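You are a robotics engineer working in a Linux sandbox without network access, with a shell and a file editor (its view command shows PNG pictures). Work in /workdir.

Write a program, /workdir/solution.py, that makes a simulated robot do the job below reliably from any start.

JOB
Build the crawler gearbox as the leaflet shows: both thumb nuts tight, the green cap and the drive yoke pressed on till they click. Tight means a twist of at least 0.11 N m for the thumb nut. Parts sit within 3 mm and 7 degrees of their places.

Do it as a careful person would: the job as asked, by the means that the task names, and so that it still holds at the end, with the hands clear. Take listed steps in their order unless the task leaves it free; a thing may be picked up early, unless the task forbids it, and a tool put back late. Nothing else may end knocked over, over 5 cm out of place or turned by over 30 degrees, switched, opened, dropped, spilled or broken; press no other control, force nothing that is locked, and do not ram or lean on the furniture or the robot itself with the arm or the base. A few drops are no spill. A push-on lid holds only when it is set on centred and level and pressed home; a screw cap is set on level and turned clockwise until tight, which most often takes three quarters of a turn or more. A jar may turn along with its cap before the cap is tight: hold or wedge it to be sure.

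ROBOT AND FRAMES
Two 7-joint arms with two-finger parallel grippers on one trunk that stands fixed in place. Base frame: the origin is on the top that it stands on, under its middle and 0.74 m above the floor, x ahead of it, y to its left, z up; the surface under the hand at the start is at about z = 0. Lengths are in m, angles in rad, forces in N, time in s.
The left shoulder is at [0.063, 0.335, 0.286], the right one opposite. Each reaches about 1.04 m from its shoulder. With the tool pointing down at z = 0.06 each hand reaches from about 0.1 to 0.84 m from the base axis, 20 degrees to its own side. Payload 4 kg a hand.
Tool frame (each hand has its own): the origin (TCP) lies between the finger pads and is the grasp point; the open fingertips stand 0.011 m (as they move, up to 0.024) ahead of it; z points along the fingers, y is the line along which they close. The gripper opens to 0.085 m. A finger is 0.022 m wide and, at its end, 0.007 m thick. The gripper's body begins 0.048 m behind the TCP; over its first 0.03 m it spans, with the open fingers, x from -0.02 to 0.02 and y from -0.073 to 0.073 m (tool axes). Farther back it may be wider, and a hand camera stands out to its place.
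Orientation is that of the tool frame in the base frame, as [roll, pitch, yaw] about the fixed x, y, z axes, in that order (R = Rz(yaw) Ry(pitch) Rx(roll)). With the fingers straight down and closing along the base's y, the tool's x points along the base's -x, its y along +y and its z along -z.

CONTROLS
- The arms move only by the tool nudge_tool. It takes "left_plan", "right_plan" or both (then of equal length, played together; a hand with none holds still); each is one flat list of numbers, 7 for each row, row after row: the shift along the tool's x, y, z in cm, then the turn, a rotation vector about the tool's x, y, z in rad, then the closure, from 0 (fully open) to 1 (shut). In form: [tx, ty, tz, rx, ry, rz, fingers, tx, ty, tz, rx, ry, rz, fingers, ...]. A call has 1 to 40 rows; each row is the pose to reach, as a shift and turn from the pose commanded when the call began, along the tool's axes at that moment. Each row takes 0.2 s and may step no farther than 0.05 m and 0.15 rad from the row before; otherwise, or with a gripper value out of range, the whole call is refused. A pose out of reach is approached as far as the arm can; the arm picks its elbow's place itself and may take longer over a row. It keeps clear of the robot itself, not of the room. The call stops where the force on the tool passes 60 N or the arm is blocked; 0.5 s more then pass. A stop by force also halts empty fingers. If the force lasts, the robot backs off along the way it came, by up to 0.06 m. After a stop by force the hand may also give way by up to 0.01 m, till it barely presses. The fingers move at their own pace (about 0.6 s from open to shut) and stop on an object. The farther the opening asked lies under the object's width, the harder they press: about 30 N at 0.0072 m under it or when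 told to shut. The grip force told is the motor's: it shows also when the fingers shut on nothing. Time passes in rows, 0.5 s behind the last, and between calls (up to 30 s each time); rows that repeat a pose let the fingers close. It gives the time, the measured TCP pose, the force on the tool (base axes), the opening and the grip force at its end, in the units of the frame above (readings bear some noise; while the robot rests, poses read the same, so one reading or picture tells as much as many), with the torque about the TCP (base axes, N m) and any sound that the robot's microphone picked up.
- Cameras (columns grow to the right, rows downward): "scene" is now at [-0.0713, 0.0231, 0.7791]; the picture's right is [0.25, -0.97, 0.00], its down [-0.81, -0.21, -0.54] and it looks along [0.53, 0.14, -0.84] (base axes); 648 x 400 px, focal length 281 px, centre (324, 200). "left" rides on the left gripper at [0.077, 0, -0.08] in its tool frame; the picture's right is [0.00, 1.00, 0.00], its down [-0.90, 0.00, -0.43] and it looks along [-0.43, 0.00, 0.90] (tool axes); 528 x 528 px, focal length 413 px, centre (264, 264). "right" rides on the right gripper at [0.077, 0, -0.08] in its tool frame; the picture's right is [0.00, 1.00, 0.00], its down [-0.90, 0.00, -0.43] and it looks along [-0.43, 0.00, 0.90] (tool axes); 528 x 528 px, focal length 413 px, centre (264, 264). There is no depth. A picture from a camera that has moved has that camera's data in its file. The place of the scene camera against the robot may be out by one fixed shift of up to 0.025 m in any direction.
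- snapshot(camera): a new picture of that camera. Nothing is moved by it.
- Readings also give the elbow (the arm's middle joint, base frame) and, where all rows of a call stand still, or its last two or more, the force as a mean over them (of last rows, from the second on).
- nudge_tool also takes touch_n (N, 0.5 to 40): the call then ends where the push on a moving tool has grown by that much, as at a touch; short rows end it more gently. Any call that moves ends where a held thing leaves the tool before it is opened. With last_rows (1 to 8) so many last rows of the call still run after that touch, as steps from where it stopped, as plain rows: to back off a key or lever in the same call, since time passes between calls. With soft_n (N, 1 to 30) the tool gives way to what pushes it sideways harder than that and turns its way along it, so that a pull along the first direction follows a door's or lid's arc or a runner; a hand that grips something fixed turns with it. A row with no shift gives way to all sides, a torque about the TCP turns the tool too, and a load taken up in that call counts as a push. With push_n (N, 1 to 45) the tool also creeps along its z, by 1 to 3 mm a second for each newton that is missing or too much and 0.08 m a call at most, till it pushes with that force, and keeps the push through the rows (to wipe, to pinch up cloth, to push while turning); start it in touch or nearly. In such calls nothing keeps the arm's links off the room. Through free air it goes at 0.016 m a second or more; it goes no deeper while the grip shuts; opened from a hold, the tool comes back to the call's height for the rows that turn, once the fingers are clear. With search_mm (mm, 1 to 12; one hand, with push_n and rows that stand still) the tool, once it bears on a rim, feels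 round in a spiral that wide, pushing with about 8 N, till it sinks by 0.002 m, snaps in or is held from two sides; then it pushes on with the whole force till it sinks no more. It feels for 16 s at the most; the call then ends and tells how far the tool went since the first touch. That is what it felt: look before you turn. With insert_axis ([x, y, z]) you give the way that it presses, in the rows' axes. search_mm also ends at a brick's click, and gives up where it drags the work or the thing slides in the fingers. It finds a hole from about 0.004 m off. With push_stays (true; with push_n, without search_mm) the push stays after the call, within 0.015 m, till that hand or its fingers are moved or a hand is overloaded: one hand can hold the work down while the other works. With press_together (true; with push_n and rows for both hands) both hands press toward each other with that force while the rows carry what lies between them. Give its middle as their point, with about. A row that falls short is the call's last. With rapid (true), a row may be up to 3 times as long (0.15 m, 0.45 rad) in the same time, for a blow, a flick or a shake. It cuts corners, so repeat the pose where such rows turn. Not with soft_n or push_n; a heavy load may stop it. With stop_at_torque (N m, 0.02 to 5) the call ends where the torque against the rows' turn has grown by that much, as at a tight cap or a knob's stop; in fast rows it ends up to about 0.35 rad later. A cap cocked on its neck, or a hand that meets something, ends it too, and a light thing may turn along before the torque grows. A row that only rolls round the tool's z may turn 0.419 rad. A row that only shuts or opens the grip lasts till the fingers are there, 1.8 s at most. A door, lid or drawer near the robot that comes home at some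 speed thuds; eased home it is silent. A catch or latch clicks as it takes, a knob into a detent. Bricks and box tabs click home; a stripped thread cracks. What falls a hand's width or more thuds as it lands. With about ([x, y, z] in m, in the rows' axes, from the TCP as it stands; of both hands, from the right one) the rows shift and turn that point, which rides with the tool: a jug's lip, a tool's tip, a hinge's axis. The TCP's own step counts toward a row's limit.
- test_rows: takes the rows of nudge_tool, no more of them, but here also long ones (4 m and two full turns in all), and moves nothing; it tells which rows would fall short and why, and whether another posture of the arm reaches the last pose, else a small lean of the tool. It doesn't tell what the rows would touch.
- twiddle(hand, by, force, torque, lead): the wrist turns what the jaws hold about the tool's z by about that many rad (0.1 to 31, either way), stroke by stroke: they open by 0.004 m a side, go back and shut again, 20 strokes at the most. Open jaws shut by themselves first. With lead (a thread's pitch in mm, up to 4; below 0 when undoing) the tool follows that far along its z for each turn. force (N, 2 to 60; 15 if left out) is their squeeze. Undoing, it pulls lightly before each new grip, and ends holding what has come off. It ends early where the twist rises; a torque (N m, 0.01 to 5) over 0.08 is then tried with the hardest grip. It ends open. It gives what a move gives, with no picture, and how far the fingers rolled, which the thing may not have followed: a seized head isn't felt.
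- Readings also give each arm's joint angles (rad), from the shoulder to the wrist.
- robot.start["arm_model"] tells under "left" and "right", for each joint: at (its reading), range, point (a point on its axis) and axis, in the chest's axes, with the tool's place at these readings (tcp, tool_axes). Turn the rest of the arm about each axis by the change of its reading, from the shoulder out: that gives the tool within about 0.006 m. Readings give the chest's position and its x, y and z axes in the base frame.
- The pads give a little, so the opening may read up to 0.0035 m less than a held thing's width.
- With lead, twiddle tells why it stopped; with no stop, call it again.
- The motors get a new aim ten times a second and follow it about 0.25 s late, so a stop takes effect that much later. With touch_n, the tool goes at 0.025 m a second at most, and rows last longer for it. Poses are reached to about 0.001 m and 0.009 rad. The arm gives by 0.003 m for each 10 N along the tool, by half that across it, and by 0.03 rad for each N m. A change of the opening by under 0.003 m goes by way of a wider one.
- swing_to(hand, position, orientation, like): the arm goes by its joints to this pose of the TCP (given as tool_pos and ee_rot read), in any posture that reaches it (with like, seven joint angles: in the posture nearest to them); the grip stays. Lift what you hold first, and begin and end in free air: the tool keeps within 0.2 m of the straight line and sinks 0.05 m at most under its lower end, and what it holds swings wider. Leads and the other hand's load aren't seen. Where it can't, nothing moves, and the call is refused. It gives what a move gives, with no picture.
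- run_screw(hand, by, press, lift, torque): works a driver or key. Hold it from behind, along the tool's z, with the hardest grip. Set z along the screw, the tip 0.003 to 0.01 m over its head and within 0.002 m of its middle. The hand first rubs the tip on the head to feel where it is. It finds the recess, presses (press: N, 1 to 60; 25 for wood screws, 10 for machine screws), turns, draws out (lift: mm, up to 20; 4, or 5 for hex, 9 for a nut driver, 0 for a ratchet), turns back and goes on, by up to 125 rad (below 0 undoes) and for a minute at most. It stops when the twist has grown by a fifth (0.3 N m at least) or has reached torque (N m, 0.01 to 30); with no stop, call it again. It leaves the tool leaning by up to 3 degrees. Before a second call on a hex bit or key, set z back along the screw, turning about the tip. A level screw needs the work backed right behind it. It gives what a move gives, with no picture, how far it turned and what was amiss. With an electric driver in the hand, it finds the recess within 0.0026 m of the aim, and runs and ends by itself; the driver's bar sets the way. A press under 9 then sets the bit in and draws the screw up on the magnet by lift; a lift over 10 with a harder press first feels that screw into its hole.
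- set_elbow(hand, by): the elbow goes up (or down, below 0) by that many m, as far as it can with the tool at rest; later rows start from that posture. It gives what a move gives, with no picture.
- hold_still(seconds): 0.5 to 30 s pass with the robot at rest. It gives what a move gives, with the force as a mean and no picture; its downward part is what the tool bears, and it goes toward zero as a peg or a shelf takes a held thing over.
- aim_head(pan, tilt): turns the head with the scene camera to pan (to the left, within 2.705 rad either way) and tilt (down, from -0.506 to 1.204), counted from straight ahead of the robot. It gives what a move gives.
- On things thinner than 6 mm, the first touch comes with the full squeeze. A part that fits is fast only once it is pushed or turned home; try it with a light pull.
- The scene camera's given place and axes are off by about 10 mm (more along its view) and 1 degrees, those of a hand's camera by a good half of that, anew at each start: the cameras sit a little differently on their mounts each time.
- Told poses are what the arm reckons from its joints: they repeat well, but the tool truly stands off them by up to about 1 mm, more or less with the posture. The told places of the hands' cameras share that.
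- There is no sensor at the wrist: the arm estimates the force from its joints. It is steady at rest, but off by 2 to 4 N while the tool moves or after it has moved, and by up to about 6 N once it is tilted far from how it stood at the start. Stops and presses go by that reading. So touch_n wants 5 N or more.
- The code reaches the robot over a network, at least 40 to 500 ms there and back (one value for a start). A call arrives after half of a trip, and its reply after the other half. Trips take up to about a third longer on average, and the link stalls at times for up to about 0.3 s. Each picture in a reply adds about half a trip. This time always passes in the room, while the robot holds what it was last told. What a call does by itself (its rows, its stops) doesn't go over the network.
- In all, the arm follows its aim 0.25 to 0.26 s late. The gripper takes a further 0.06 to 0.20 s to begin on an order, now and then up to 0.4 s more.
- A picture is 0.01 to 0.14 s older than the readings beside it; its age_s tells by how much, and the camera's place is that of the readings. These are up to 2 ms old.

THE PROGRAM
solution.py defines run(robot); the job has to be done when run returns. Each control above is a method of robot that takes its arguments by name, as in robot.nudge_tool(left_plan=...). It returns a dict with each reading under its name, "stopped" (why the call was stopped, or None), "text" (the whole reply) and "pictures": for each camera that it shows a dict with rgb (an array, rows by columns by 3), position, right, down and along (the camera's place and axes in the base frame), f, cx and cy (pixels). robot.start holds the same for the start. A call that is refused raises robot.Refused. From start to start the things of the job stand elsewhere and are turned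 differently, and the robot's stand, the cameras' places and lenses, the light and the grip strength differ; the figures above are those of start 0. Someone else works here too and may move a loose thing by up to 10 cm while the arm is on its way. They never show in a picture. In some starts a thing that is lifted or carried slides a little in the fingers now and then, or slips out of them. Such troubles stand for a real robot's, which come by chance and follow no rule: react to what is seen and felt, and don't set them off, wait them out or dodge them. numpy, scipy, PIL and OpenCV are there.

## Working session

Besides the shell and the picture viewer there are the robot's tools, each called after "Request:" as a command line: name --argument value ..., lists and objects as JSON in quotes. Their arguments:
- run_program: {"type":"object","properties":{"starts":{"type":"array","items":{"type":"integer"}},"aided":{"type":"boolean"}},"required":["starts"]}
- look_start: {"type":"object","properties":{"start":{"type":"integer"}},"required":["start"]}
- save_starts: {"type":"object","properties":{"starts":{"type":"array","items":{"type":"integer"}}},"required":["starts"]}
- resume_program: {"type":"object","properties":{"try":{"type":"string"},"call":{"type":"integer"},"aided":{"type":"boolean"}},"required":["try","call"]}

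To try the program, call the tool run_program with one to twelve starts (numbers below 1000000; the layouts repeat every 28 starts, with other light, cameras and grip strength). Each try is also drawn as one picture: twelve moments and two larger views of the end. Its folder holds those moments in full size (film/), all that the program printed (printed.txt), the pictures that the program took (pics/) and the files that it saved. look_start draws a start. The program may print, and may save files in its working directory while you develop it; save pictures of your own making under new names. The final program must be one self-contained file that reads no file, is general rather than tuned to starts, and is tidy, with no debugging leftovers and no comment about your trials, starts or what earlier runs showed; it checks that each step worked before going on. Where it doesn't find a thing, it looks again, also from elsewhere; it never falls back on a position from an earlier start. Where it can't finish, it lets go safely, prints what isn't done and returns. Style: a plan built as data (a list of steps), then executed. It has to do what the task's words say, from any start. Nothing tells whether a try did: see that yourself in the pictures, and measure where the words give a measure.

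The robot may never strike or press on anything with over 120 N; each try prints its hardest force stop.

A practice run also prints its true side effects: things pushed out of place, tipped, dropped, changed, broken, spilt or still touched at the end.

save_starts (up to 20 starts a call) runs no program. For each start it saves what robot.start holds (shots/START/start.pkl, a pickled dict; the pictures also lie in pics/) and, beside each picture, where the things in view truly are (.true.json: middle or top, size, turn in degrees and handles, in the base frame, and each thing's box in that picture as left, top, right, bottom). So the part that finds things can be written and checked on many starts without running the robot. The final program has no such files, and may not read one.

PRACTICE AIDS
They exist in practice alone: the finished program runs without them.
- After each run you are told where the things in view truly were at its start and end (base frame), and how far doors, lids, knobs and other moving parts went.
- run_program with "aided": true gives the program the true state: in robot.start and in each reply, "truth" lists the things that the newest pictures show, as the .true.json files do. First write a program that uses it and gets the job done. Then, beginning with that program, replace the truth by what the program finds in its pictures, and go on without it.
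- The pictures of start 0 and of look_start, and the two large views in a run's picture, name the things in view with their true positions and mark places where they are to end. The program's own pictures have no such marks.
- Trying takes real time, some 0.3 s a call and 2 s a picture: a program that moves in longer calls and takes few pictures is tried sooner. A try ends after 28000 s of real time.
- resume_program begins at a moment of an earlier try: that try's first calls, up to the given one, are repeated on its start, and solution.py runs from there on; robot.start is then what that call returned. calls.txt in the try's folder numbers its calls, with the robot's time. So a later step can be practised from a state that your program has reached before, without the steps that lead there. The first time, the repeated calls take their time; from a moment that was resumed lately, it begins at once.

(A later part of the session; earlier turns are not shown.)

```bash
cd /workdir; cat src/00_head.py src/10_parts.py
```

```text
"""Builds the crawler gearbox as its leaflet shows.

Both hands survey the table and calibrate their cameras on the gearbox's base. Each step of
PLAN then fetches one part, watches it in the fingers on its way, feels it onto its seat,
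fastens it if it is a nut or a snap-on part, and checks the result in a picture.
"""

import itertools
import re
from dataclasses import astuple, dataclass, field, replace
from functools import cached_property, partial
from operator import attrgetter

import cv2
import numpy as np
from scipy import ndimage
from scipy.optimize import least_squares
from scipy.spatial import cKDTree
from scipy.spatial.transform import Rotation

MM = 0.001
AHEAD, LEFT, UP = np.eye(3)
ZERO = np.zeros(3)
QUARTER = np.pi / 2


class Trouble(Exception):
    """Something did not go as it should; the step may be tried again."""


def within(value, limits):
    return (value >= limits[0]) & (value <= limits[1])


def first_of(items):
    return next(filter(None, items), None)


def wrap(angle):
    return (angle + np.pi) % (2 * np.pi) - np.pi


def nearest(angle, period, wanted):
    """The angle, give or take whole periods, that lies nearest to the one wanted."""
    return angle + period * np.round((wanted - angle) / period)


def heading(angle):
    return np.stack([np.cos(angle), np.sin(angle), np.zeros_like(angle)], axis=-1)


CIRCLE = heading(np.arange(24) * np.pi / 12)


def spread(low, high, step=4 * MM):
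    return np.linspace(low, high, int(np.ceil((high - low) / step)) + 1)


def table_grid(step):
    x, y = np.meshgrid(np.arange(-0.1, 0.75, step), np.arange(-0.6, 0.6, step), indexing="ij")
    return np.stack([x, y, np.zeros_like(x)], axis=-1)


def bearing_of(vector):
    return np.arctan2(vector[1], vector[0])


def turned(yaw, tilt=0.0):
    """Axes whose z is tilted from the upright toward the bearing yaw."""
    cy, sy, ct, st = np.cos(yaw), np.sin(yaw), np.cos(tilt), np.sin(tilt)
    return np.array([[cy * ct, -sy, cy * st], [sy * ct, cy, sy * st], [-st, 0.0, ct]])


def apart(one, other):
    """The level distance between two points."""
    return np.hypot(one[0] - other[0], one[1] - other[1])


@dataclass(frozen=True)
class Frame:
    """Where a thing is: the middle of its foot, and its axes."""
    origin: np.ndarray
    axes: np.ndarray

    @property
    def yaw(self):
        return bearing_of(self.axes[:, 1]) - np.pi / 2

    def at(self, local):
        return self.origin + np.asarray(local) @ self.axes.T

    def local(self, points):
        return (points - self.origin) @ self.axes

    def carrying(self, inner):
        """The frame that is given in this one's axes."""
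        return Frame(self.at(inner.origin), self.axes @ inner.axes)

    def relative(self, other):
        """Another frame, given in this one's axes."""
        return Frame(self.local(other.origin), self.axes.T @ other.axes)

    def moved(self, shift):
        return Frame(self.origin + shift, self.axes)


def cylinder(place, radius, height):
    """Points on the wall and the top of an upright cylinder."""
    circle = heading(spread(0, 2 * np.pi, 4 * MM / radius))
    wall = [place + radius * circle + z * UP for z in spread(0, height)]
    return np.concatenate(wall + [place + r * circle + height * UP for r in spread(0, radius)])


def block(place, length, width, height):
    """Points that fill a block standing on a place."""
    sides = spread(-length / 2, length / 2), spread(-width / 2, width / 2), spread(0, height, 6 * MM)
    return place + np.stack(np.meshgrid(*sides), axis=-1).reshape(-1, 3)


# ---------------------------------------------------------------------------
# The parts and the plan
# ---------------------------------------------------------------------------

RED, NOT_RED, WARM = (1, -1, 0), (-1, 1, 0), (1, 0, -1)
DARK, LIGHT = (-0.33, -0.33, -0.33), (0.33, 0.33, 0.33)
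ANY = (-9, 9)


@dataclass(frozen=True)
class Edge:
    """An edge that shows in pictures, in mm. The tone is a mix of colours that is higher inside
    the edge than outside (None: any change). Of a circle "all" shows, or its "near" or "far"
    arc; a "wall" is a cylinder's two outlines from z up to top; a "line" runs along y."""
    radius: float
    z: float
    tone: tuple = None
    arc: str = "all"
    teeth: int = 0
    top: float = 0.0
    x: float = 0.0
    y: float = 0.0


@dataclass(frozen=True)
class Patch:
    """How a part looks from afar: ranges of its tones, its width in mm and its middle's redness."""
    red: tuple
    blue: tuple
    light: tuple
    width: tuple = ANY
    middle: tuple = ANY

    def matches(self, view):
        """The pixels of a view that have its colour."""
        return np.all(list(map(within, view.tones, (self.red, self.blue, self.light))), axis=0)


@dataclass(frozen=True, eq=False)
class Kind:
    """A kind of part. Its body is made of discs (radius, from z, to z; in mm); the fingers take
    the first, with their tips at the height tip above its foot. Marks are edges that show only
    at times; signs are edges that tell its ends apart where its shape does not. A clear view
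    shows at least the given share of its edges. One that mirrors takes on the table's colour.
    On the table it can come to rest at the given tilts."""
    name: str
    width: float
    tip: float
    body: tuple
    edges: tuple
    patch: Patch
    rest: float = 0.0
    length: float = 0.0
    marks: tuple = ()
    signs: tuple = ()
    reversible: bool = False
    mirrors: bool = False
    share: float = 0.62
    tilts: tuple = (0.0, QUARTER, np.pi)

    @cached_property
    def height(self):
        return max(top for _, _, top in self.body) * MM

    @cached_property
    def flat(self):
        return self.width > 1.3 * self.height

    @cached_property
    def hulls(self):
        """The corner points of each convex piece of its body."""
        box = np.array(list(itertools.product((-0.5, 0.5), (-0.5, 0.5), (0,)))) * (self.length, self.width, 0)
        return [np.concatenate([(box if self.length else radius * MM * CIRCLE) + z * MM * UP for z in ends])
                for radius, *ends in self.body]

    @cached_property
    def corners(self):
        return np.concatenate(self.hulls)

    @cached_property
    def reach(self):
        """How far it extends from its middle."""
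        return np.linalg.norm(self.corners - self.height / 2 * UP, axis=1).max()

    @cached_property
    def skin(self):
        if self.length:
            return block(ZERO, self.length, self.width, self.height)
        return np.concatenate([cylinder(low * MM * UP, radius * MM, (top - low) * MM) for radius, low, top in self.body])


@dataclass(eq=False)
class Part:
    """A part on the table. One that is astray does not stand upright where parts are kept."""
    kind: Kind
    frame: Frame
    clarity: float = 0.0
    astray: bool = False
    examined: bool = False

    @property
    def outline(self):
        return self.frame.at(self.kind.skin)

    @property
    def middle(self):
        return self.frame.at(self.kind.height / 2 * UP)


@dataclass(frozen=True)
class Step:
    """One part's way into the gearbox: its place along the base, the height of its foot when it
    is home, the height of the pin or pocket that it goes onto, and what makes it fast."""
    name: str
    kind: Kind
    x: float
    seat: float
    mouth: float
    fastening: str = None


def shaft(name, length, tone, patch, grooved):
    edges = (Edge(3, length), Edge(4, length - 1, tone, "far"), Edge(3.8, 17, tone, "wall", top=length - 2))
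    groove = tuple(Edge(3.8, length - depth, None, "near") for depth in (4.4, 5.6) if grooved)
    return Kind(name, 8 * MM, (length - 18) * MM, ((4, length - 28, length), (4, 0, length - 28)), edges, patch,
                rest=6 * MM, marks=(Edge(4, 1, tone, "near"),), signs=groove, reversible=not grooved, share=0.5)


def rings(z):
    return tuple(Edge(radius, z, x=x / MM) for x in POCKETS for radius in (14.0, 11.65))


POCKETS = FIRST, MIDDLE, OUTPUT = -37.5 * MM, -7.5 * MM, 37.5 * MM
STUDS = (-82.5 * MM, 82.5 * MM)
SOCKETS = (-45 * MM, 0.0, 45 * MM)
SCREWS = tuple(Edge(3, z, DARK, x=x, y=y * side) for side in (-1, 1) for x, y, z in
               ((-64.5, 23, 17.1), (65.5, 23, 17.1), (-102, 34, 9.1), (102, 34, 9.1)))
BASE_EDGES = SCREWS + rings(20)
PRONGS = tuple(edge for x in (-7, -4.7, 4.7, 7) for edge in (
    Edge(2.5, 24.3, arc="line", x=x), Edge(0, 15, arc="wall", top=21, x=x, y=-4.5),
    Edge(0, 15, arc="wall", top=21, x=x, y=4.5)))

BEARING = Kind("bearing", 22 * MM, 3.2 * MM, ((11, 0, 7),),
               (Edge(9, 7, RED), Edge(6.2, 7, NOT_RED)),
               Patch((0.25, 9), (-0.25, 0.3), ANY, (14, 27), (-9, 0.62)), reversible=True)
LONG_SHAFT = shaft("long shaft", 66, None, Patch((0.03, 0.25), (-0.1, 0.3), (-0.9, 9)), grooved=True)
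SHORT_SHAFT = shaft("short shaft", 45, DARK, Patch((-0.1, 0.2), (-0.05, 0.35), (-9, -0.3)), grooved=False)
OUTPUT_SHAFT = shaft("output shaft", 56, WARM, Patch((0.08, 0.5), (-1.2, -0.2), ANY), grooved=True)
SMALL_GEAR = Kind("small gear", 20 * MM, 3 * MM, ((10.7, 0, 15),),
                  (Edge(4.8, 14.6, DARK), Edge(7.2, 14.5, LIGHT, "near"),
                   Edge(11.1, 13.6, WARM, "far", 16), Edge(11.1, 1, WARM, "near", 16)),
                  Patch((0.1, 0.45), (-1.2, -0.35), ANY, (20, 34)), reversible=True)
IDLER_GEAR = Kind("idler gear", 39 * MM, 3 * MM, ((20.7, 0, 15),),
                  (Edge(4.3, 14.5, DARK), Edge(8.75, 14.6, LIGHT, "near"), Edge(14.85, 13.8, DARK, "far"),
                   Edge(21.3, 13.8, LIGHT, "all", 32)),
                  Patch((0.06, 0.25), (-0.15, 0.06), (0.0, 9), (37, 52)), reversible=True)
LARGE_GEAR = Kind("large gear", 49 * MM, 3 * MM, ((25.5, 0, 15),),
                  (Edge(4.5, 14.7, DARK), Edge(8.7, 14.7, LIGHT, "near"), Edge(19.4, 14.3, None, "far"),
                   Edge(25.8, 14.3, DARK, "far", 40), Edge(25.9, 1.3, DARK, "near", 40)),
                  Patch((-0.05, 0.15), (0.07, 0.3), (-9, -0.3), (44, 62)), reversible=True, share=0.45)
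SPACER = Kind("spacer", 15 * MM, 6 * MM, ((7.6, 0, 24),),
              (Edge(3.6, 24), Edge(7.8, 24, RED, "far"), Edge(7.8, 4, RED, "wall", top=22),
               Edge(7.6, 0, RED, "near")),
              Patch((0.25, 9), (-0.25, 0.3), ANY, (14, 30), (0.42, 9)), reversible=True)
BRIDGE = Kind("bridge", 34 * MM, 1 * MM, ((17, 0, 8),),
              rings(9.7) + tuple(Edge(3.4, 6, DARK, x=x / MM) for x in STUDS),
              Patch((-9, -0.1), (0.25, 9), ANY), rest=11 * MM, length=190 * MM, share=0.45)
NUT = Kind("thumb nut", 24 * MM, 7 * MM, ((11.8, 7, 17), (6.5, 0, 7)),
           (Edge(3.25, 17.2, DARK), Edge(11.85, 17.2, DARK, "far", 30), Edge(11.8, 7, DARK, "near", 30)),
           Patch((-0.05, 0.15), (0.05, 0.3), (-9, -0.45), (19, 31)), tilts=(0.0, 0.92, QUARTER, np.pi))
SPUR_GEAR = Kind("spur gear", 49 * MM, 2.5 * MM, ((25.2, 0, 12),),
                 (Edge(4.1, 11.3, DARK), Edge(8.5, 11.3, LIGHT, "near"), Edge(19.9, 10.5, DARK, "far"),
                  Edge(25.5, 10.5, WARM, "far", 62), Edge(25.4, 1, WARM, "near", 62)),
                 Patch((0.4, 9), (-1.2, -0.25), ANY, (45, 62)), reversible=True)
YOKE = Kind("drive yoke", 17 * MM, 3 * MM, ((8.5, 0, 13.3), (6.5, 13.3, 24.3)),
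            (Edge(8.55, 13.3), Edge(8.1, 0, None, "near"), Edge(8.5, 2, None, "wall", top=12)),
            Patch((0.03, 0.18), (0.02, 0.18), (-0.45, 9), (12, 26)), marks=PRONGS, signs=(Edge(4.2, 0, DARK),), mirrors=True)
CAP = Kind("green cap", 18 * MM, 4 * MM, ((8.9, 0, 13), (7.4, 13, 15)),
           (Edge(8.85, 13, None, "far"), Edge(7.15, 15), Edge(8.7, -0.3, None, "near"),
            Edge(8.85, 2, None, "wall", top=12)),
           Patch((-0.9, -0.2), (-0.7, -0.12), ANY, (16, 28)), signs=(Edge(4.2, 0, DARK),))
RACK = Patch((0.04, 0.2), (0.045, 0.22), (-9, 0.1))
PAPER = Patch((0.06, 9), (-0.12, 0.12), (-0.15, 9))
LOOSE_KINDS = (BEARING, SMALL_GEAR, IDLER_GEAR, LARGE_GEAR, SPACER, NUT, SPUR_GEAR, YOKE, CAP)

PLAN = [
    Step("first lower bearing", BEARING, FIRST, 16 * MM, 20 * MM),
    Step("middle lower bearing", BEARING, MIDDLE, 16 * MM, 20 * MM),
    Step("output lower bearing", BEARING, OUTPUT, 16 * MM, 20 * MM),
    Step("long shaft", LONG_SHAFT, FIRST, 8 * MM, 23 * MM),
    Step("short shaft", SHORT_SHAFT, MIDDLE, 8 * MM, 23 * MM),
    Step("output shaft", OUTPUT_SHAFT, OUTPUT, 8 * MM, 23 * MM),
    Step("small gear", SMALL_GEAR, FIRST, 23 * MM, 74 * MM),
    Step("idler gear", IDLER_GEAR, MIDDLE, 23 * MM, 53 * MM),
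    Step("large gear", LARGE_GEAR, OUTPUT, 23 * MM, 64 * MM),
    Step("first spacer", SPACER, STUDS[0], 16 * MM, 62 * MM),
    Step("second spacer", SPACER, STUDS[1], 16 * MM, 62 * MM),
    Step("bridge", BRIDGE, 0.0, 40 * MM, 74 * MM),
    Step("first upper bearing", BEARING, FIRST, 46 * MM, 74 * MM),
    Step("middle upper bearing", BEARING, MIDDLE, 46 * MM, 53 * MM),
    Step("output upper bearing", BEARING, OUTPUT, 46 * MM, 64 * MM),
    Step("first thumb nut", NUT, STUDS[0], 46 * MM, 62 * MM, "screw"),
    Step("second thumb nut", NUT, STUDS[1], 46 * MM, 62 * MM, "screw"),
    Step("spur gear", SPUR_GEAR, FIRST, 53 * MM, 74 * MM),
    Step("drive yoke", YOKE, OUTPUT, 53 * MM, 64 * MM, "snap"),
    Step("green cap", CAP, FIRST, 65 * MM, 74 * MM, "snap"),
]
```

```bash
cd /workdir; cat src/20_vision.py src/25_find.py
```

```text
# ---------------------------------------------------------------------------
# Pictures
# ---------------------------------------------------------------------------

class View:
    """A hand camera's picture, with the camera's place corrected by the hand's mount."""

    def __init__(self, picture, mount):
        self.rgb = picture["rgb"]
        self.image = cv2.GaussianBlur(self.rgb.astype(np.float32), (0, 0), 0.6)
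        self.focal = picture["f"]
        self.centre = np.array([picture["cx"], picture["cy"]]) - 0.5
        axes = np.stack([picture["right"], picture["down"], picture["along"]], axis=1)
        self.told = Frame(np.array(picture["position"], float), Rotation.from_matrix(axes).as_matrix())
        self.set_mount(mount)

    def set_mount(self, mount):
        self.eye = self.told.at(mount[:3])
        self.axes = self.told.axes @ Rotation.from_rotvec(mount[3:]).as_matrix()

    def project(self, points):
        local = (points - self.eye) @ self.axes
        return self.centre + self.focal * local[..., :2] / np.maximum(local[..., 2:], 1e-3)

    def on_level(self, pixels, z):
        """The points at height z that are seen at these pixels."""
        flat = (np.asarray(pixels, float) - self.centre) / self.focal
        rays = np.concatenate([flat, np.ones_like(flat[..., :1])], axis=-1) @ self.axes.T
        return self.eye + rays * (z - self.eye[2]) / np.minimum(rays[..., 2:], -1e-3)

    def shows(self, pixels, border=3):
        size = np.array(self.rgb.shape[1::-1])
        return np.all((pixels >= border) & (pixels < size - 1 - border), axis=-1)

    def lookup(self, layer, pixels):
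        """A layer's values at these pixels; zero outside the picture."""
        seen = self.shows(pixels, 0)
        columns, rows = np.moveaxis(np.rint(pixels * seen[..., None]).astype(int), -1, 0)
        return layer[rows, columns] * seen

    def silhouette(self, hulls, shape=None, corner=0):
        """The pixels that these convex bodies cover, in the picture or in a window of it."""
        drawn = np.zeros(shape or self.rgb.shape[:2], np.uint8)
        for hull in hulls:
            pixels = 16 * (self.project(hull) - corner)
            cv2.fillConvexPoly(drawn, cv2.convexHull(pixels.astype(np.int32)), 1, shift=4)
        return drawn.view(bool)

    def sample(self, pixels):
        flat = pixels.reshape(-1, pixels.shape[-2], 2).astype(np.float32)
        values = cv2.remap(self.image, flat, None, cv2.INTER_CUBIC, borderMode=cv2.BORDER_REPLICATE)
        return values.reshape(pixels.shape[:-1] + (3,))

    @cached_property
    def tones(self):
        """Redness, blueness and lightness of each pixel, as log ratios to the table's own."""
        logs = np.log(cv2.GaussianBlur(self.image, (0, 0), 0.7) + 4)
        red, blue, light = logs[..., 0] - logs[..., 1], logs[..., 2] - logs[..., 1], logs[..., 1]
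        table = ((red > -0.3) & (red < -0.03) & (blue > -0.2) & (blue < 0.12)
                 & (red + 0.6 * blue < -0.075) & (light > 3.8))
        if table.sum() < 500:
            table = np.ones_like(table)
        return tuple(tone - np.median(tone[table]) for tone in (red, blue, light))

    @cached_property
    def roughness(self):
        return np.sqrt(np.hypot(*np.gradient(self.image[..., 1])))

    @cached_property
    def bare_table(self):
        red, blue, light = self.tones
        return (np.hypot(red, blue) < 0.06) & (light > -1.0)


# ---------------------------------------------------------------------------
# Fitting a known shape to the edges in pictures
# ---------------------------------------------------------------------------

def trace(edge, eye):
    """Points along an edge with outward normals and tangents, all in the part's own frame."""
    centre, radius = np.array([edge.x, edge.y, edge.z]) * MM, edge.radius * MM
    if edge.arc == "line":
        points = centre + np.linspace(-radius, radius, 6)[:, None] * LEFT
        return points[:, None], np.tile(AHEAD, (6, 1)), np.tile(LEFT, (6, 1))
    toward = bearing_of(eye - centre)
    grazing = np.arccos(min(1.0, radius / max(apart(eye, centre), 1e-6)))
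    if edge.arc == "wall":
        count = 14 if grazing > 1.0 else 0
        rise = np.tile(np.linspace(0, (edge.top - edge.z) * MM, count), 2)
        normals = heading(toward + np.repeat([grazing, -grazing], count))
        points = centre + radius * normals + rise[:, None] * UP
        return points[:, None], normals, np.tile(UP, (2 * count, 1))
    count = edge.teeth or 40
    angles = np.arange(count) * 2 * np.pi / count
    near = np.abs(wrap(angles - toward)) < grazing
    angles = angles[{"all": near | ~near, "near": near, "far": ~near}[edge.arc]]
    across = np.linspace(-np.pi, np.pi, 9) / count if edge.teeth else np.zeros(1)
    return centre + radius * heading(angles[:, None] + across), heading(angles), heading(angles + QUARTER)


def sight(view, edge, frame):
    """The points of an edge that lie in a view, and the outward direction in the picture at each."""
    points, normals, tangents = trace(edge, frame.local(view.eye))
    points = frame.at(points)
    middle = points[:, points.shape[1] // 2]
    pixels = view.project(middle)
    along = view.project(middle + 1e-4 * tangents @ frame.axes.T) - pixels
    outward = np.stack([along[:, 1], -along[:, 0]], axis=1)
    outward /= np.linalg.norm(outward, axis=1, keepdims=True) + 1e-12
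    away = view.project(middle + 1e-4 * normals @ frame.axes.T) - pixels
    outward *= np.sign((away * outward).sum(axis=1, keepdims=True))
    seen = view.shows(pixels)
    return points[seen], outward[seen]


def slopes_at(view, edge, pixels, outward):
    """The picture's slope across an edge, for each of its points and each of the places tried.
    Of a toothed edge the tips count."""
    inner, outer = (view.sample(pixels + side * outward[:, None, None]) for side in (-0.5, 0.5))
    if edge.tone is None:
        return np.linalg.norm(inner[:, 0] - outer[:, 0], axis=-1) / 1.7
    return (inner @ np.float32(edge.tone)).max(axis=1) - (outer @ np.float32(edge.tone)).max(axis=1)


def sightings_of(views, edges, frame):
    found = [(view, edge, *sight(view, edge, frame)) for view in views for edge in edges]
    return [item for item in found if len(item[2])]


def votes(views, edges, frame, moves=ZERO[None]):
    """How well the edges meet those in the views, for each of these shifts of their frame."""
    total = np.zeros(len(moves))
    for view, edge, points, outward in sightings_of(views, edges, frame):
        slopes = slopes_at(view, edge, view.project(points[:, :, None] + moves), outward)
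        total += np.sqrt(np.clip(slopes, 0, 40)).sum(axis=0)
    return total


def fit(views, edges, frame, motions, span=3 * MM):
    """Move a shape by the given motions till its edges lie on those in the views. The first
    two motions are searched over the span. Gives its frame and the share of edge points met."""
    motions = np.array(motions, float)
    if span:
        pixel = min(np.linalg.norm(view.eye - frame.origin) / view.focal for view in views)
        searched = motions[:2, :3]
        moves = np.array(list(itertools.product(spread(-span, span, pixel), repeat=len(searched)))) @ searched
        frame = frame.moved(moves[votes(views, edges, frame, moves).argmax()])

    share = 0.0
    for reach, scale in ((3, 1.5), (2.5, 1.0), (2, 0.6), (2, 0.4), (2, 0.4)):
        offsets, rates, slopes = np.arange(-reach, reach + 0.1, 0.5), [], []
        for view, edge, points, outward in sightings_of(views, edges, frame):
            middle = points[:, points.shape[1] // 2]
            nudged = [middle + 1e-5 * (m[:3] + np.cross(m[3:], middle - frame.origin)) for m in motions]
            rates += list(1e5 * ((view.project(np.array(nudged)) - view.project(middle)) * outward).sum(axis=2).T)
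            pixels = view.project(points)[:, :, None] + outward[:, None, None] * offsets[:, None]
            slopes += list(slopes_at(view, edge, pixels, outward))
        if len(rates) < 8:
            return frame, 0.0
        rates, slopes = np.array(rates), np.array(slopes)
        rows, peak = np.arange(len(slopes)), slopes[:, 1:-1].argmax(axis=1) + 1
        before, top, after = (slopes[rows, peak + i] for i in (-1, 0, 1))
        real = (top >= before) & (top >= after) & (top > 2.0)
        misses = offsets[peak] + 0.25 * (before - after) / np.minimum(before - 2 * top + after, -1e-6)
        misses = np.where(real, misses, 0.0)
        weights = real * np.clip(top / 8, 0, 1) / (1 + (misses / scale) ** 2)
        normal = rates.T @ (rates * weights[:, None]) + np.eye(len(motions)) / (2 * MM) ** 2
        twist = np.linalg.solve(normal, rates.T @ (weights * misses)) @ motions
        frame = Frame(frame.origin + twist[:3], Rotation.from_rotvec(twist[3:]).as_matrix() @ frame.axes)
        share = np.mean(real & (np.abs(misses) < 0.9))
    return frame, share


def shifts(*directions):
    return [np.concatenate([direction, ZERO]) for direction in directions]


def turns(lever, *axes):
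    """Turns, scaled so that one unit of each moves a point at the lever's distance by one unit."""
    return [np.concatenate([ZERO, axis / lever]) for axis in axes]


# ---------------------------------------------------------------------------
# Finding things from afar
# ---------------------------------------------------------------------------

def blobs(view, mask, thinnest=2):
    """The mask's connected regions that lie wholly in the picture, each with its convex hull."""
    mask = cv2.morphologyEx(mask.astype(np.uint8), cv2.MORPH_CLOSE, np.ones((3, 3), np.uint8))
    mask = ndimage.binary_opening(mask, np.ones((thinnest, thinnest)))
    count, labels, stats, _ = cv2.connectedComponentsWithStats(mask.astype(np.uint8))
    for label in range(1, count):
        x, y, width, height, area = stats[label]
        if area >= 40 and view.shows(np.array([[x, y], [x + width, y + height]]), 1).all():
            region = labels == label
            yield region, cv2.convexHull(cv2.findNonZero(region.astype(np.uint8)))[:, 0]


def find_loose(view):
    """The loose parts that a view shows standing on the bare table."""
    red, blue, light = view.tones
    vivid = (np.abs(red) > 0.22) | (blue < -0.3)
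    regions = list(blobs(view, vivid))
    regions += [blob for blob in blobs(view, ~view.bare_table) if vivid[blob[0]].mean() < 0.08]
    found = []
    for region, hull in regions:
        moments, sides = cv2.moments(hull), cv2.minAreaRect(hull)[1]
        area = moments["m00"] + cv2.arcLength(hull, True) / 2
        if moments["m00"] < 20 or region.sum() < 0.4 * area or max(sides) > 2.2 * min(sides):
            continue
        pixel = np.array([moments["m10"], moments["m01"]]) / moments["m00"]
        ray = view.on_level(pixel, 8 * MM) - view.eye
        depth, distance = ray @ view.axes[:, 2], np.linalg.norm(ray)
        if ray[2] > -0.55 * distance:
            continue
        width = 2 * np.sqrt(area / np.pi * depth / distance) * depth / view.focal / MM
        middle = view.lookup(red, pixel + np.linspace(0.1, 0.6, 6)[:, None, None] * (hull - pixel)).mean()
        looks = (*(np.median(tone[region]) for tone in (red, blue, light)), width, middle)
        alike = [Part(kind, Frame(view.on_level(pixel, max(7 * MM, 0.55 * kind.height)) * (1, 1, 0), np.eye(3)),
                      clarity=(ray[2] / distance) ** 2 / distance)
                 for kind in LOOSE_KINDS if all(map(within, looks, astuple(kind.patch)))]
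        if alike:
            part = max(alike, key=lambda part: fit([view], part.kind.edges, part.frame, shifts(AHEAD, LEFT))[1])
            around = view.project(part.frame.at((part.kind.width / 2 + 12 * MM) * CIRCLE))
            if view.lookup(view.bare_table, around).mean() > 0.45:
                found.append(part)
    return found


def slab_around(points, length, width):
    """The frame of the level slab that these points outline, or None if it is not of this size."""
    (x, y), sides, angle = cv2.minAreaRect(np.float32(points[:, :2] / MM))
    if within(max(sides) - length / MM, (-10, 22)) and within(min(sides) - width / MM, (-6, 12)):
        yaw = np.radians(angle) + (0 if sides[0] > sides[1] else QUARTER)
        return Frame(np.array([x, y, 0.0]) * MM, turned(yaw))
    return None


def right_way_round(views, edges, frame):
    """A plate's frame, turned end for end if its middle ring lies the other way."""
    middle_ring = [edge for edge in edges if edge.x == MIDDLE / MM]
    ways = frame, Frame(frame.origin, turned(frame.yaw + np.pi))
    return max(ways, key=lambda way: fit(views, middle_ring, way, shifts(AHEAD, LEFT), 0)[1])


def find_plate(view, edges, feet, z, width):
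    """The frame of the blue plate of this width, turned the way that its rings lie, or None.
    Its foot is tried at these heights, and its outline lies z above that."""
    hulls = [hull for _, hull in blobs(view, BRIDGE.patch.matches(view), thinnest=5)]
    both_ways = [edge for edge in edges if edge.x != MIDDLE / MM]
    best, found = 0.4, None
    for foot, hull in itertools.product(feet, hulls):
        if best < 0.7 and (slab := slab_around(view.on_level(hull, foot + z), 190 * MM, width)):
            frame = slab.moved(foot * UP)
            for span in (6 * MM, 4 * MM, 3 * MM):
                frame, share = fit([view], both_ways, frame, shifts(AHEAD, LEFT, UP) + turns(0.08, UP), span)
            if share > best:
                best, found = share, frame
    return found and right_way_round([view], edges, found)


def find_base(view):
    return find_plate(view, BASE_EDGES, np.array([0, 7, -7, 14, -14]) * MM, 12 * MM, 60 * MM)


def find_bridge(view):
    frame = find_plate(view, BRIDGE.edges, [BRIDGE.rest], 4 * MM, BRIDGE.width)
    return [Part(BRIDGE, frame)] if frame else []


def seen_as(look, views, places):
    """Which of the places have this look in any of the views."""
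    return np.any([view.lookup(look(view), view.project(places)) for view in views], axis=0)


def find_rack(views):
    """The frame of the grey slab that stands free on the table, pieced together from all views."""
    places = table_grid(2 * MM) + 4 * MM * UP
    bare = seen_as(attrgetter("bare_table"), views, places)
    labels, count = ndimage.label(ndimage.binary_opening(seen_as(RACK.matches, views, places) & ~bare, np.ones((7, 7))))
    for label in range(1, count + 1):
        rack = slab_around(places[labels == label], 141 * MM, 43 * MM)
        near, far = (ndimage.binary_dilation(labels == label, iterations=cells) for cells in (3, 7))
        if rack and bare[far & ~near].mean() > 0.7:
            return rack
    raise Trouble("the shafts' rack is not seen")


def find_shafts(views, rack):
    """The shafts in the rack's sockets: the brass one, and of the others the dark one is short."""
    found = []
    for x in SOCKETS:
        place = rack.at([x, 0, LONG_SHAFT.rest])
        column = place + np.linspace(25 * MM, 42 * MM, 9)[:, None] * UP
        clear = [view for view in views if view.shows(view.project(column)).all()
                 and seen_as(RACK.matches, [view], place + 14 * MM * CIRCLE).mean() > 0.5]
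        if not clear:
            raise Trouble("the shafts are not seen")
        view = min(clear, key=lambda view: apart(view.eye, place))
        tones = [np.median(view.lookup(tone, view.project(column))) for tone in view.tones]
        found.append((tones, Frame(place, np.eye(3))))
    brass, *others = sorted(found, key=lambda item: item[0][1])
    dark, silver = sorted(others, key=lambda item: item[0][2])
    return [Part(OUTPUT_SHAFT, brass[1]), Part(SHORT_SHAFT, dark[1]), Part(LONG_SHAFT, silver[1])]


def find_prongs(views, frame):
    """The yoke's frame, turned so that its x runs from prong to prong: the prongs' edges show,
    and its top is smooth wherever they do not hide it."""
    top, prong = 7.2 * MM * CIRCLE + 13.3 * MM * UP, block(np.array([5.85, 0, 13.3]) * MM, 3.5 * MM, 10.2 * MM, 11.2 * MM)

    def roughness(view, way):
        clear = view.silhouette([way.at(top)]) & ~view.silhouette([way.at(prong), way.at(prong * (-1, 1, 1))])
        return view.roughness[clear].mean() if clear.any() else 9.0

    def merit(way):
        return votes(views, PRONGS, way) / sum(roughness(view, way) for view in views) ** 2

    frame = max((Frame(frame.origin, turned(yaw)) for yaw in np.radians(np.arange(0, 180, 3))), key=merit)
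    return fit(views, YOKE.edges + PRONGS, frame, shifts(AHEAD, LEFT) + turns(8 * MM, UP), 0)[0]


def find_seated(views, kind, seat):
    """The frame of a part that the views show in this seat, by its edges and its colour, or None."""
    frame, share = fit(views, kind.edges, seat, shifts(AHEAD, LEFT, UP), 2 * MM)
    radius, _, top = kind.body[0]
    face = frame.at(top * MM * UP + np.linspace(0.5, 0.9, 5)[:, None, None] * radius * MM * CIRCLE)
    coloured = np.mean([view.lookup(kind.patch.matches(view), view.project(face)) for view in views])
    find_seated.last = (frame.origin - seat.origin)[2], share, coloured
    return frame if share > 0.4 and coloured > 0.3 and np.linalg.norm(frame.origin - seat.origin) < 3.5 * MM else None


def screw_sightings(view, base):
    """The base's screws that show clearly in a view, as their places on the base and pixels."""
    base, _ = fit([view], BASE_EDGES, base, shifts(AHEAD, LEFT, UP) + turns(0.08, UP), 2 * MM)
    for screw in SCREWS:
        frame, share = fit([view], [screw], base, shifts(AHEAD, LEFT), 1 * MM)
        place = np.array([screw.x, screw.y, screw.z]) * MM
        pixel = view.project(frame.at(place))
        if share > 0.7 and view.shows(pixel, 12):
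            yield view, place, pixel


def calibrate(sightings, base):
    """The camera's mount and the base's frame that explain all sightings of the base's screws."""
    views = {view for view, _, _ in sightings}
    if len(views) < 3 or len(sightings) < 14:
        raise Trouble("the base's screws are not seen well enough")

    def misses(values):
        frame = Frame(values[6:9], turned(values[9]))
        for view in views:
            view.set_mount(values[:6])
        priors = [values[:3] / (20 * MM), values[3:6] / 0.03, [values[8] / (0.5 * MM)]]
        return np.concatenate([view.project(frame.at(place)) - pixel for view, place, pixel in sightings] + priors)

    guess = np.concatenate([np.zeros(6), base.origin, [base.yaw]])
    result = least_squares(misses, guess, loss="soft_l1", f_scale=0.5, x_scale=0.01)
    if np.median(np.abs(result.fun)) > 0.6:
        raise Trouble("the views of the base do not agree")
    return result.x[:6], Frame(result.x[6:9], turned(result.x[9]))
```

```bash
cd /workdir; cat src/27_strays.py src/30_table.py
```

```text
# ---------------------------------------------------------------------------
# Finding a part that has fallen and lies anyhow
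# ---------------------------------------------------------------------------

@dataclass
class Novelty:
    """What is new in a view, and where known things may hide more of it."""
    view: View
    region: np.ndarray
    hidden: np.ndarray
    corner: np.ndarray = field(default_factory=lambda: np.zeros(2, int))

    @classmethod
    def besides(cls, view, known, blue_too=False):
        """Whatever a view shows besides the bare table, these points and, if asked, all that is blue."""
        pixels = view.project(known)
        columns, rows = np.rint(pixels[view.shows(pixels, 0)]).astype(int).T
        free = np.ones(view.bare_table.shape, np.uint8)
        free[rows, columns] = 0
        hidden = cv2.distanceTransform(free, cv2.DIST_L2, 3) < 3.5 * MM * view.focal / view.eye[2]
        return cls(view, ~(view.bare_table | hidden | blue_too & BRIDGE.patch.matches(view)), hidden)

    @classmethod
    def since(cls, view, earlier, known):
        """Whatever has come into a view, besides these points, since an earlier view from nearly
        the same place: the pixels whose tones lie outside those that were around them."""
        pixels = np.indices(view.bare_table.shape)[::-1].transpose(1, 2, 0)
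        pixels = earlier.project(view.on_level(pixels, 25 * MM))
        changed = np.zeros_like(view.bare_table)
        for now, before, allowed in zip(view.tones, earlier.tones, (0.06, 0.07, 0.55)):
            low, high = (earlier.lookup(limit(before, np.ones((3, 3))), pixels) for limit in (cv2.erode, cv2.dilate))
            changed |= np.maximum(low - now, now - high) > allowed + 0.15 * np.abs(now)
        novelty = cls.besides(view, known)
        return replace(novelty, region=novelty.region & changed & earlier.shows(pixels))

    def pieces(self, kind):
        """The regions whose size and colour may be this kind of part's, each with its middle."""
        length, width, thickness = np.sort(np.ptp(kind.corners, axis=0))[::-1]
        coloured = kind.patch.matches(self.view)
        for region, hull in blobs(self.view, self.region, thinnest=3):
            middle = hull.mean(axis=0)
            pixel = (self.view.on_level(middle, 20 * MM) - self.view.eye) @ self.view.axes[:, 2] / self.view.focal
            fits = within(region.sum() * pixel ** 2, (0.3 * width * thickness, 3.5 * length * width))
            if fits and coloured[region].mean() > 0.12:
                yield region, middle

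    def around(self, kind, place):
        """The piece of it that may belong to a part at about this place, or None."""
        spot, scale = self.view.project(place), self.view.focal / np.linalg.norm(place - self.view.eye)
        regions = [region for region, middle in self.pieces(kind) if apart(middle, spot) < (kind.reach + 0.012) * scale]
        if not regions:
            return None
        region = ndimage.binary_fill_holes(ndimage.binary_closing(np.any(regions, axis=0), np.ones((5, 5))))
        if kind.mirrors:
            region = cv2.fillConvexPoly(np.uint8(region), cv2.convexHull(cv2.findNonZero(np.uint8(region))), 1) > 0
        middle, half = np.array(ndimage.center_of_mass(region)[::-1]), 2 * kind.reach * scale + 8
        low, high = np.maximum(middle - half, 0).astype(int), (middle + half).astype(int)
        window = np.s_[low[1]:high[1], low[0]:high[0]]
        return Novelty(self.view, region[window], (self.hidden | kind.patch.matches(self.view))[window], low)

    @property
    def middle(self):
        return self.corner + ndimage.center_of_mass(self.region)[::-1]

    def sharpness(self, shape):
        """How sharply the picture changes along the rim of a shape in this window."""
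        rows, columns = np.nonzero(shape > cv2.erode(np.uint8(shape), None))
        return self.view.roughness[rows + self.corner[1], columns + self.corner[0]].sum() / max(len(rows), 1)

    @cached_property
    def own_sharpness(self):
        return self.sharpness(self.region)

    def overlap(self, kind, frame, bonus=0.0):
        """The share that this region and the part's outline have in common, with a bonus for an
        outline that is as sharp as the region's own."""
        drawn = self.view.silhouette(map(frame.at, kind.hulls), self.region.shape, self.corner)
        common = np.count_nonzero(drawn & self.region) / np.count_nonzero(self.region | drawn & ~self.hidden)
        return common * (1 + bonus * (self.sharpness(drawn) / self.own_sharpness - 1))


def places_of(kind, novelties):
    """Where the pieces that may be such a part lie: at the height at which other views agree."""
    for novelty in novelties:
        for _, middle in novelty.pieces(kind):
            ray = novelty.view.on_level(middle, spread(4 * MM, 84 * MM)[:, None])
            support = sum(other.view.lookup(other.region, other.view.project(ray)).astype(int)
                          for other in novelties if other is not novelty)
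            yield np.median(ray[support == support.max()], axis=0) if support.any() else ray[2]


def meeting_point(novelties):
    """The point nearest to the lines of sight through the regions' middles."""
    normal, right = np.zeros((3, 3)), np.zeros(3)
    for novelty in novelties:
        ray = novelty.view.on_level(novelty.middle, 0.0) - novelty.view.eye
        across = np.eye(3) - np.outer(ray, ray) / (ray @ ray)
        normal, right = normal + across, right + across @ novelty.view.eye
    return np.linalg.lstsq(normal, right, rcond=None)[0]


def find_by_edges(kind, novelties, views):
    """The part, more or less upright, whose edges show where the views have something new, or None."""
    novelty = max(novelties, key=lambda novelty: novelty.region.sum())
    ray = novelty.view.on_level(novelty.middle, kind.height / 2 + spread(0, 76 * MM, 2 * MM)[:, None])
    feet = (ray[:, None] + block(ZERO, 6 * MM, 6 * MM, 0)).reshape(-1, 3) - kind.height / 2 * UP
    frame = Frame(feet[0], np.eye(3))
    frame = frame.moved(feet[votes(views, kind.edges, frame, feet - feet[0]).argmax()] - feet[0])
    upright, share = fit(views, kind.edges, frame, shifts(AHEAD, LEFT, UP))
    frame, motions = upright, shifts(AHEAD, LEFT, UP) + turns(kind.width / 2, AHEAD, LEFT)
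    for _ in range(3):
        frame, tilted_share = fit(views, kind.edges, frame, motions, 0)
    astray = tilted_share > share + 0.12
    if not astray:
        frame = upright.moved(-upright.origin[2] * UP * (abs(upright.origin[2]) < 2.5 * MM))
    if max(share, tilted_share) > 0.6 and frame.origin[2] > -1 * MM and novelty.overlap(kind, frame) > 0.5:
        return Part(kind, frame, astray=astray, examined=True)
    return None


def climb(score, values, steps):
    """Change one value at a time, by ever smaller steps, while the score grows."""
    best, steps = score(values), np.diag(steps)[np.nonzero(steps)]
    for scale in (1, 0.5, 0.25, 0.12):
        start = None
        while best != start:
            start = best
            for step in np.concatenate([steps, -steps]) * scale:
                if (value := score(values + step)) > best:
                    best, values = value, values + step
    return best, values


def right_end_up(views, kind, frame, grounded):
    """A part's frame fitted to its edges, turned end for end if they show it so."""
    edges, other = kind.edges + kind.signs, Frame(frame.at(kind.height * UP), frame.axes * (-1, 1, -1))
    motions = shifts(AHEAD, LEFT) + turns(kind.reach, UP) + ([] if grounded else shifts(UP))
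    ways = [fit(views, edges, way, motions, 4 * MM)[0] for way in (frame, other)]
    return max(ways, key=lambda way: votes(views, edges, way))


def find_by_outline(kind, novelties, views, props):
    """The part whose outline explains what is new in several views, or None. Poses in which a part
    rests on the table, on an end or on its side, are preferred; any other needs a prop nearby."""
    def frame_of(values, grounded):
        axes = turned(*values[3:])
        frame = Frame(values[:3] - kind.height / 2 * axes[:, 2], axes)
        return frame.moved(-grounded * frame.at(kind.corners)[:, 2].min() * UP)

    def overlap(values, grounded, bonus=0.0 if kind.rest or kind.mirrors else 0.4):
        frame = frame_of(values, grounded)
        return np.mean([novelty.overlap(kind, frame, bonus) for novelty in novelties])

    middle, options = meeting_point(novelties), []
    guesses = [(tilt, True, True) for tilt in kind.tilts]
    if np.linalg.norm(props - middle, axis=1).min() < kind.reach + 5 * MM:
        guesses += [(tilt, True, False) for tilt in kind.tilts]
        guesses += [(tilt, False, False) for tilt in (0.4, 1.0, np.pi - 1.0, np.pi - 0.4)]
    for tilt, resting, grounded in guesses:
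        if tilt > QUARTER and kind.reversible or tilt > 0.4 and kind is BRIDGE:
            continue
        score = partial(overlap, grounded=grounded)
        start = max((np.append(middle, [yaw, tilt]) for yaw in np.arange(24) * np.pi / 12), key=score)
        steps = np.array([2 * MM, 2 * MM, 2 * MM * (not grounded), 0.2, 0.2 * (not resting)])
        for turn in np.arange(0, 6, np.pi / 3 if np.sin(tilt) > 0.5 else np.pi):
            share, values = climb(score, start + (0, 0, 0, turn, 0), steps)
            options.append((share + 0.02 * resting + 0.03 * grounded, grounded, values))
    _, grounded, values = max(options, key=lambda option: option[0])
    if overlap(values, grounded, 0.0) < (0.52 if kind.mirrors else 0.58):
        return None
    frame = frame_of(values, grounded)
    frame = right_end_up(views, kind, frame, grounded) if kind.signs and views else frame
    stands = grounded and frame.axes[2, 2] > 0.999 and kind is not BRIDGE
    return Part(kind, frame, astray=not stands, examined=True)


def find_stray(kind, novelties, views, props):
    """A fallen part. Edges tell best where it is, but not which end is up where both look alike."""
    by_edges = novelties and len(views) > 1 and not (kind.signs or kind.rest) and find_by_edges(kind, novelties, views)
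    return by_edges or (find_by_outline(kind, novelties, views, props) if len(novelties) > 1 else None)


# ---------------------------------------------------------------------------
# What stands on the table
# ---------------------------------------------------------------------------

CELL = 5 * MM
SHOULDERS = {"left": np.array([0.063, 0.335, 0.286]), "right": np.array([0.063, -0.335, 0.286])}


def robot_body():
    """The head's post with its foot and its overhanging plate, and the arms' pedestals,
    with some of the distance that the robot keeps from itself."""
    return np.concatenate([cylinder(ZERO, 0.052, 0.012), cylinder(ZERO, 0.04, 0.5),
                           block(np.array([0.04, 0, 0.08]), 0.08, 0.05, 0.03)]
                          + [cylinder(place * (1, 1, 0), 0.057, 0.35) for place in SHOULDERS.values()])


def blue_plate(base):
    pieces = [block(ZERO, 0.19, 0.06, 16 * MM)] + [cylinder(x * AHEAD, 14 * MM, 20 * MM) for x in POCKETS]
    return base.at(np.concatenate(pieces))


def fixtures(base, rack, stand):
    """The rim and the studs of the gearbox's base, the shafts' rack and the bridge's stand."""
    foot = block(ZERO, 0.216, 0.083, 8 * MM)
    pieces = [(base, foot[(np.abs(foot[:, :2]) > (0.097, 0.032)).any(axis=1)]),
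              (rack, block(ZERO, 0.14, 0.044, 6 * MM)), (stand, block(ZERO, 0.12, 0.012, 5 * MM))]
    pieces += [(base, cylinder(x * AHEAD, 3 * MM, 62 * MM)) for x in STUDS]
    pieces += [(rack, cylinder(x * AHEAD, 8 * MM, 18 * MM)) for x in SOCKETS]
    pieces += [(stand, block(x * AHEAD, 0.012, 0.042, BRIDGE.rest)) for x in (-0.062, 0.062)]
    return np.concatenate([frame.at(points) for frame, points in pieces])


class Table:
    """The loose parts, the parts built in so far, and all else that the hands must keep clear of."""

    def __init__(self):
        self.cells = table_grid(CELL)
        self.loose, self.built = [], []
        self.fixed, self.plate, self.clutter = robot_body(), np.zeros((0, 3)), np.zeros((0, 3))
        self.rests, self.edges = [], None

    def listed(self, kind):
        return [part for part in self.loose if part.kind is kind]

    def rest_of(self, kind):
        """Where the bridge was found on its stand, or a shaft in its socket."""
        return first_of(part.frame for part in self.rests if part.kind is kind)

    def amid_clutter(self, part):
        return np.count_nonzero(np.linalg.norm(self.clutter - part.middle, axis=1) < 0.05) > 150

    def covers(self, place):
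        return within(place[:2], (self.cells[0, 0, :2], self.cells[-1, -1, :2])).all()

    def lacks(self, kind):
        known = sum(part.kind is kind for part in self.loose + self.built)
        return known < sum(step.kind is kind for step in PLAN)

    def map_out(self, views, base, rack):
        """Whatever hides the table and is no part of the job counts as an obstacle: a sheet of
        paper behind the base as a leaflet that leans back, anything else that is wide as a wall."""
        bare, paper = (seen_as(look, views, self.cells) for look in (attrgetter("bare_table"), PAPER.matches))
        self.edges = self.cells[0, bare.sum(axis=0) > 40, 1][[0, -1]]
        self.rests = [replace(part) for part in self.loose if part.kind.rest]
        stand = self.rest_of(BRIDGE).moved(-BRIDGE.rest * UP)
        self.fixed, self.plate = np.concatenate([robot_body(), fixtures(base, rack, stand)]), blue_plate(base)
        known = cKDTree(self.points()[:, :2]).query(self.cells[..., :2], distance_upper_bound=0.012)[0] < 0.012
        other = ndimage.binary_opening(~bare & ~known, np.ones((2, 2)))
        leaflet = other & ndimage.binary_closing(paper, np.ones((7, 7))) & (self.cells[..., 0] > base.origin[0])
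        leaflet = ndimage.binary_opening(leaflet, np.ones((9, 15)))
        behind = np.cumsum(np.cumsum(leaflet, axis=0) > 0, axis=0) * CELL
        slope = ndimage.maximum_filter(2.75 * behind, size=(3, 7))
        sheet = within(slope, (CELL, 0.32))
        wide = ndimage.binary_opening(ndimage.maximum_filter(other, 3), np.ones((27, 27))) & (slope == 0)
        wall = wide & ~ndimage.binary_erosion(wide)
        high = [self.cells[sheet] + (slope[sheet, None] - drop) * UP for drop in (0.0, 0.007)]
        high += [self.cells[wall] + z * UP for z in spread(0.04, 0.36, 0.01)]
        self.fixed = np.concatenate([self.fixed] + high)
        self.clutter = np.concatenate([self.cells[other] + z * UP for z in (0.0, 0.01, 0.02, 0.03)])

    def note(self, view):
        """Bring the list of loose parts up to date with a view."""
        for part in list(self.loose):
            spot = part.middle + 0.4 * part.kind.width * CIRCLE
            if view.lookup(view.bare_table, view.project(spot)).all() and not part.kind.rest:
                self.loose.remove(part)
        bridge_is_in = any(part.kind is BRIDGE for part in self.built)
        for new in find_loose(view) + ([] if bridge_is_in else find_bridge(view)):
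            same = [part for part in self.loose if apart(part.middle, new.middle) < 14 * MM
                    or part.kind is new.kind is BRIDGE]
            if any(apart(new.middle, shoulder) < 0.06 for shoulder in SHOULDERS.values()):
                continue
            if not same:
                self.loose.append(new)
                away = np.linalg.norm((self.clutter - new.middle)[:, :2], axis=1) > new.kind.reach + 8 * MM
                self.clutter = self.clutter[away]
            elif not same[0].examined and (new.clarity > 0.8 * same[0].clarity or new.kind is same[0].kind):
                same[0].kind, same[0].frame = new.kind, new.frame
                same[0].clarity = max(same[0].clarity, new.clarity)

    def points(self, without=None):
        parts = [part.outline for part in self.loose + self.built if part is not without]
        return np.concatenate([self.fixed, self.plate, self.clutter] + parts)

    def points_not_blue(self):
        parts = [part.outline for part in self.loose + self.built if part.kind is not BRIDGE]
        return np.concatenate([self.fixed, self.clutter] + parts)

    def obstacles(self, without=None):
        return cKDTree(self.points(without))
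```

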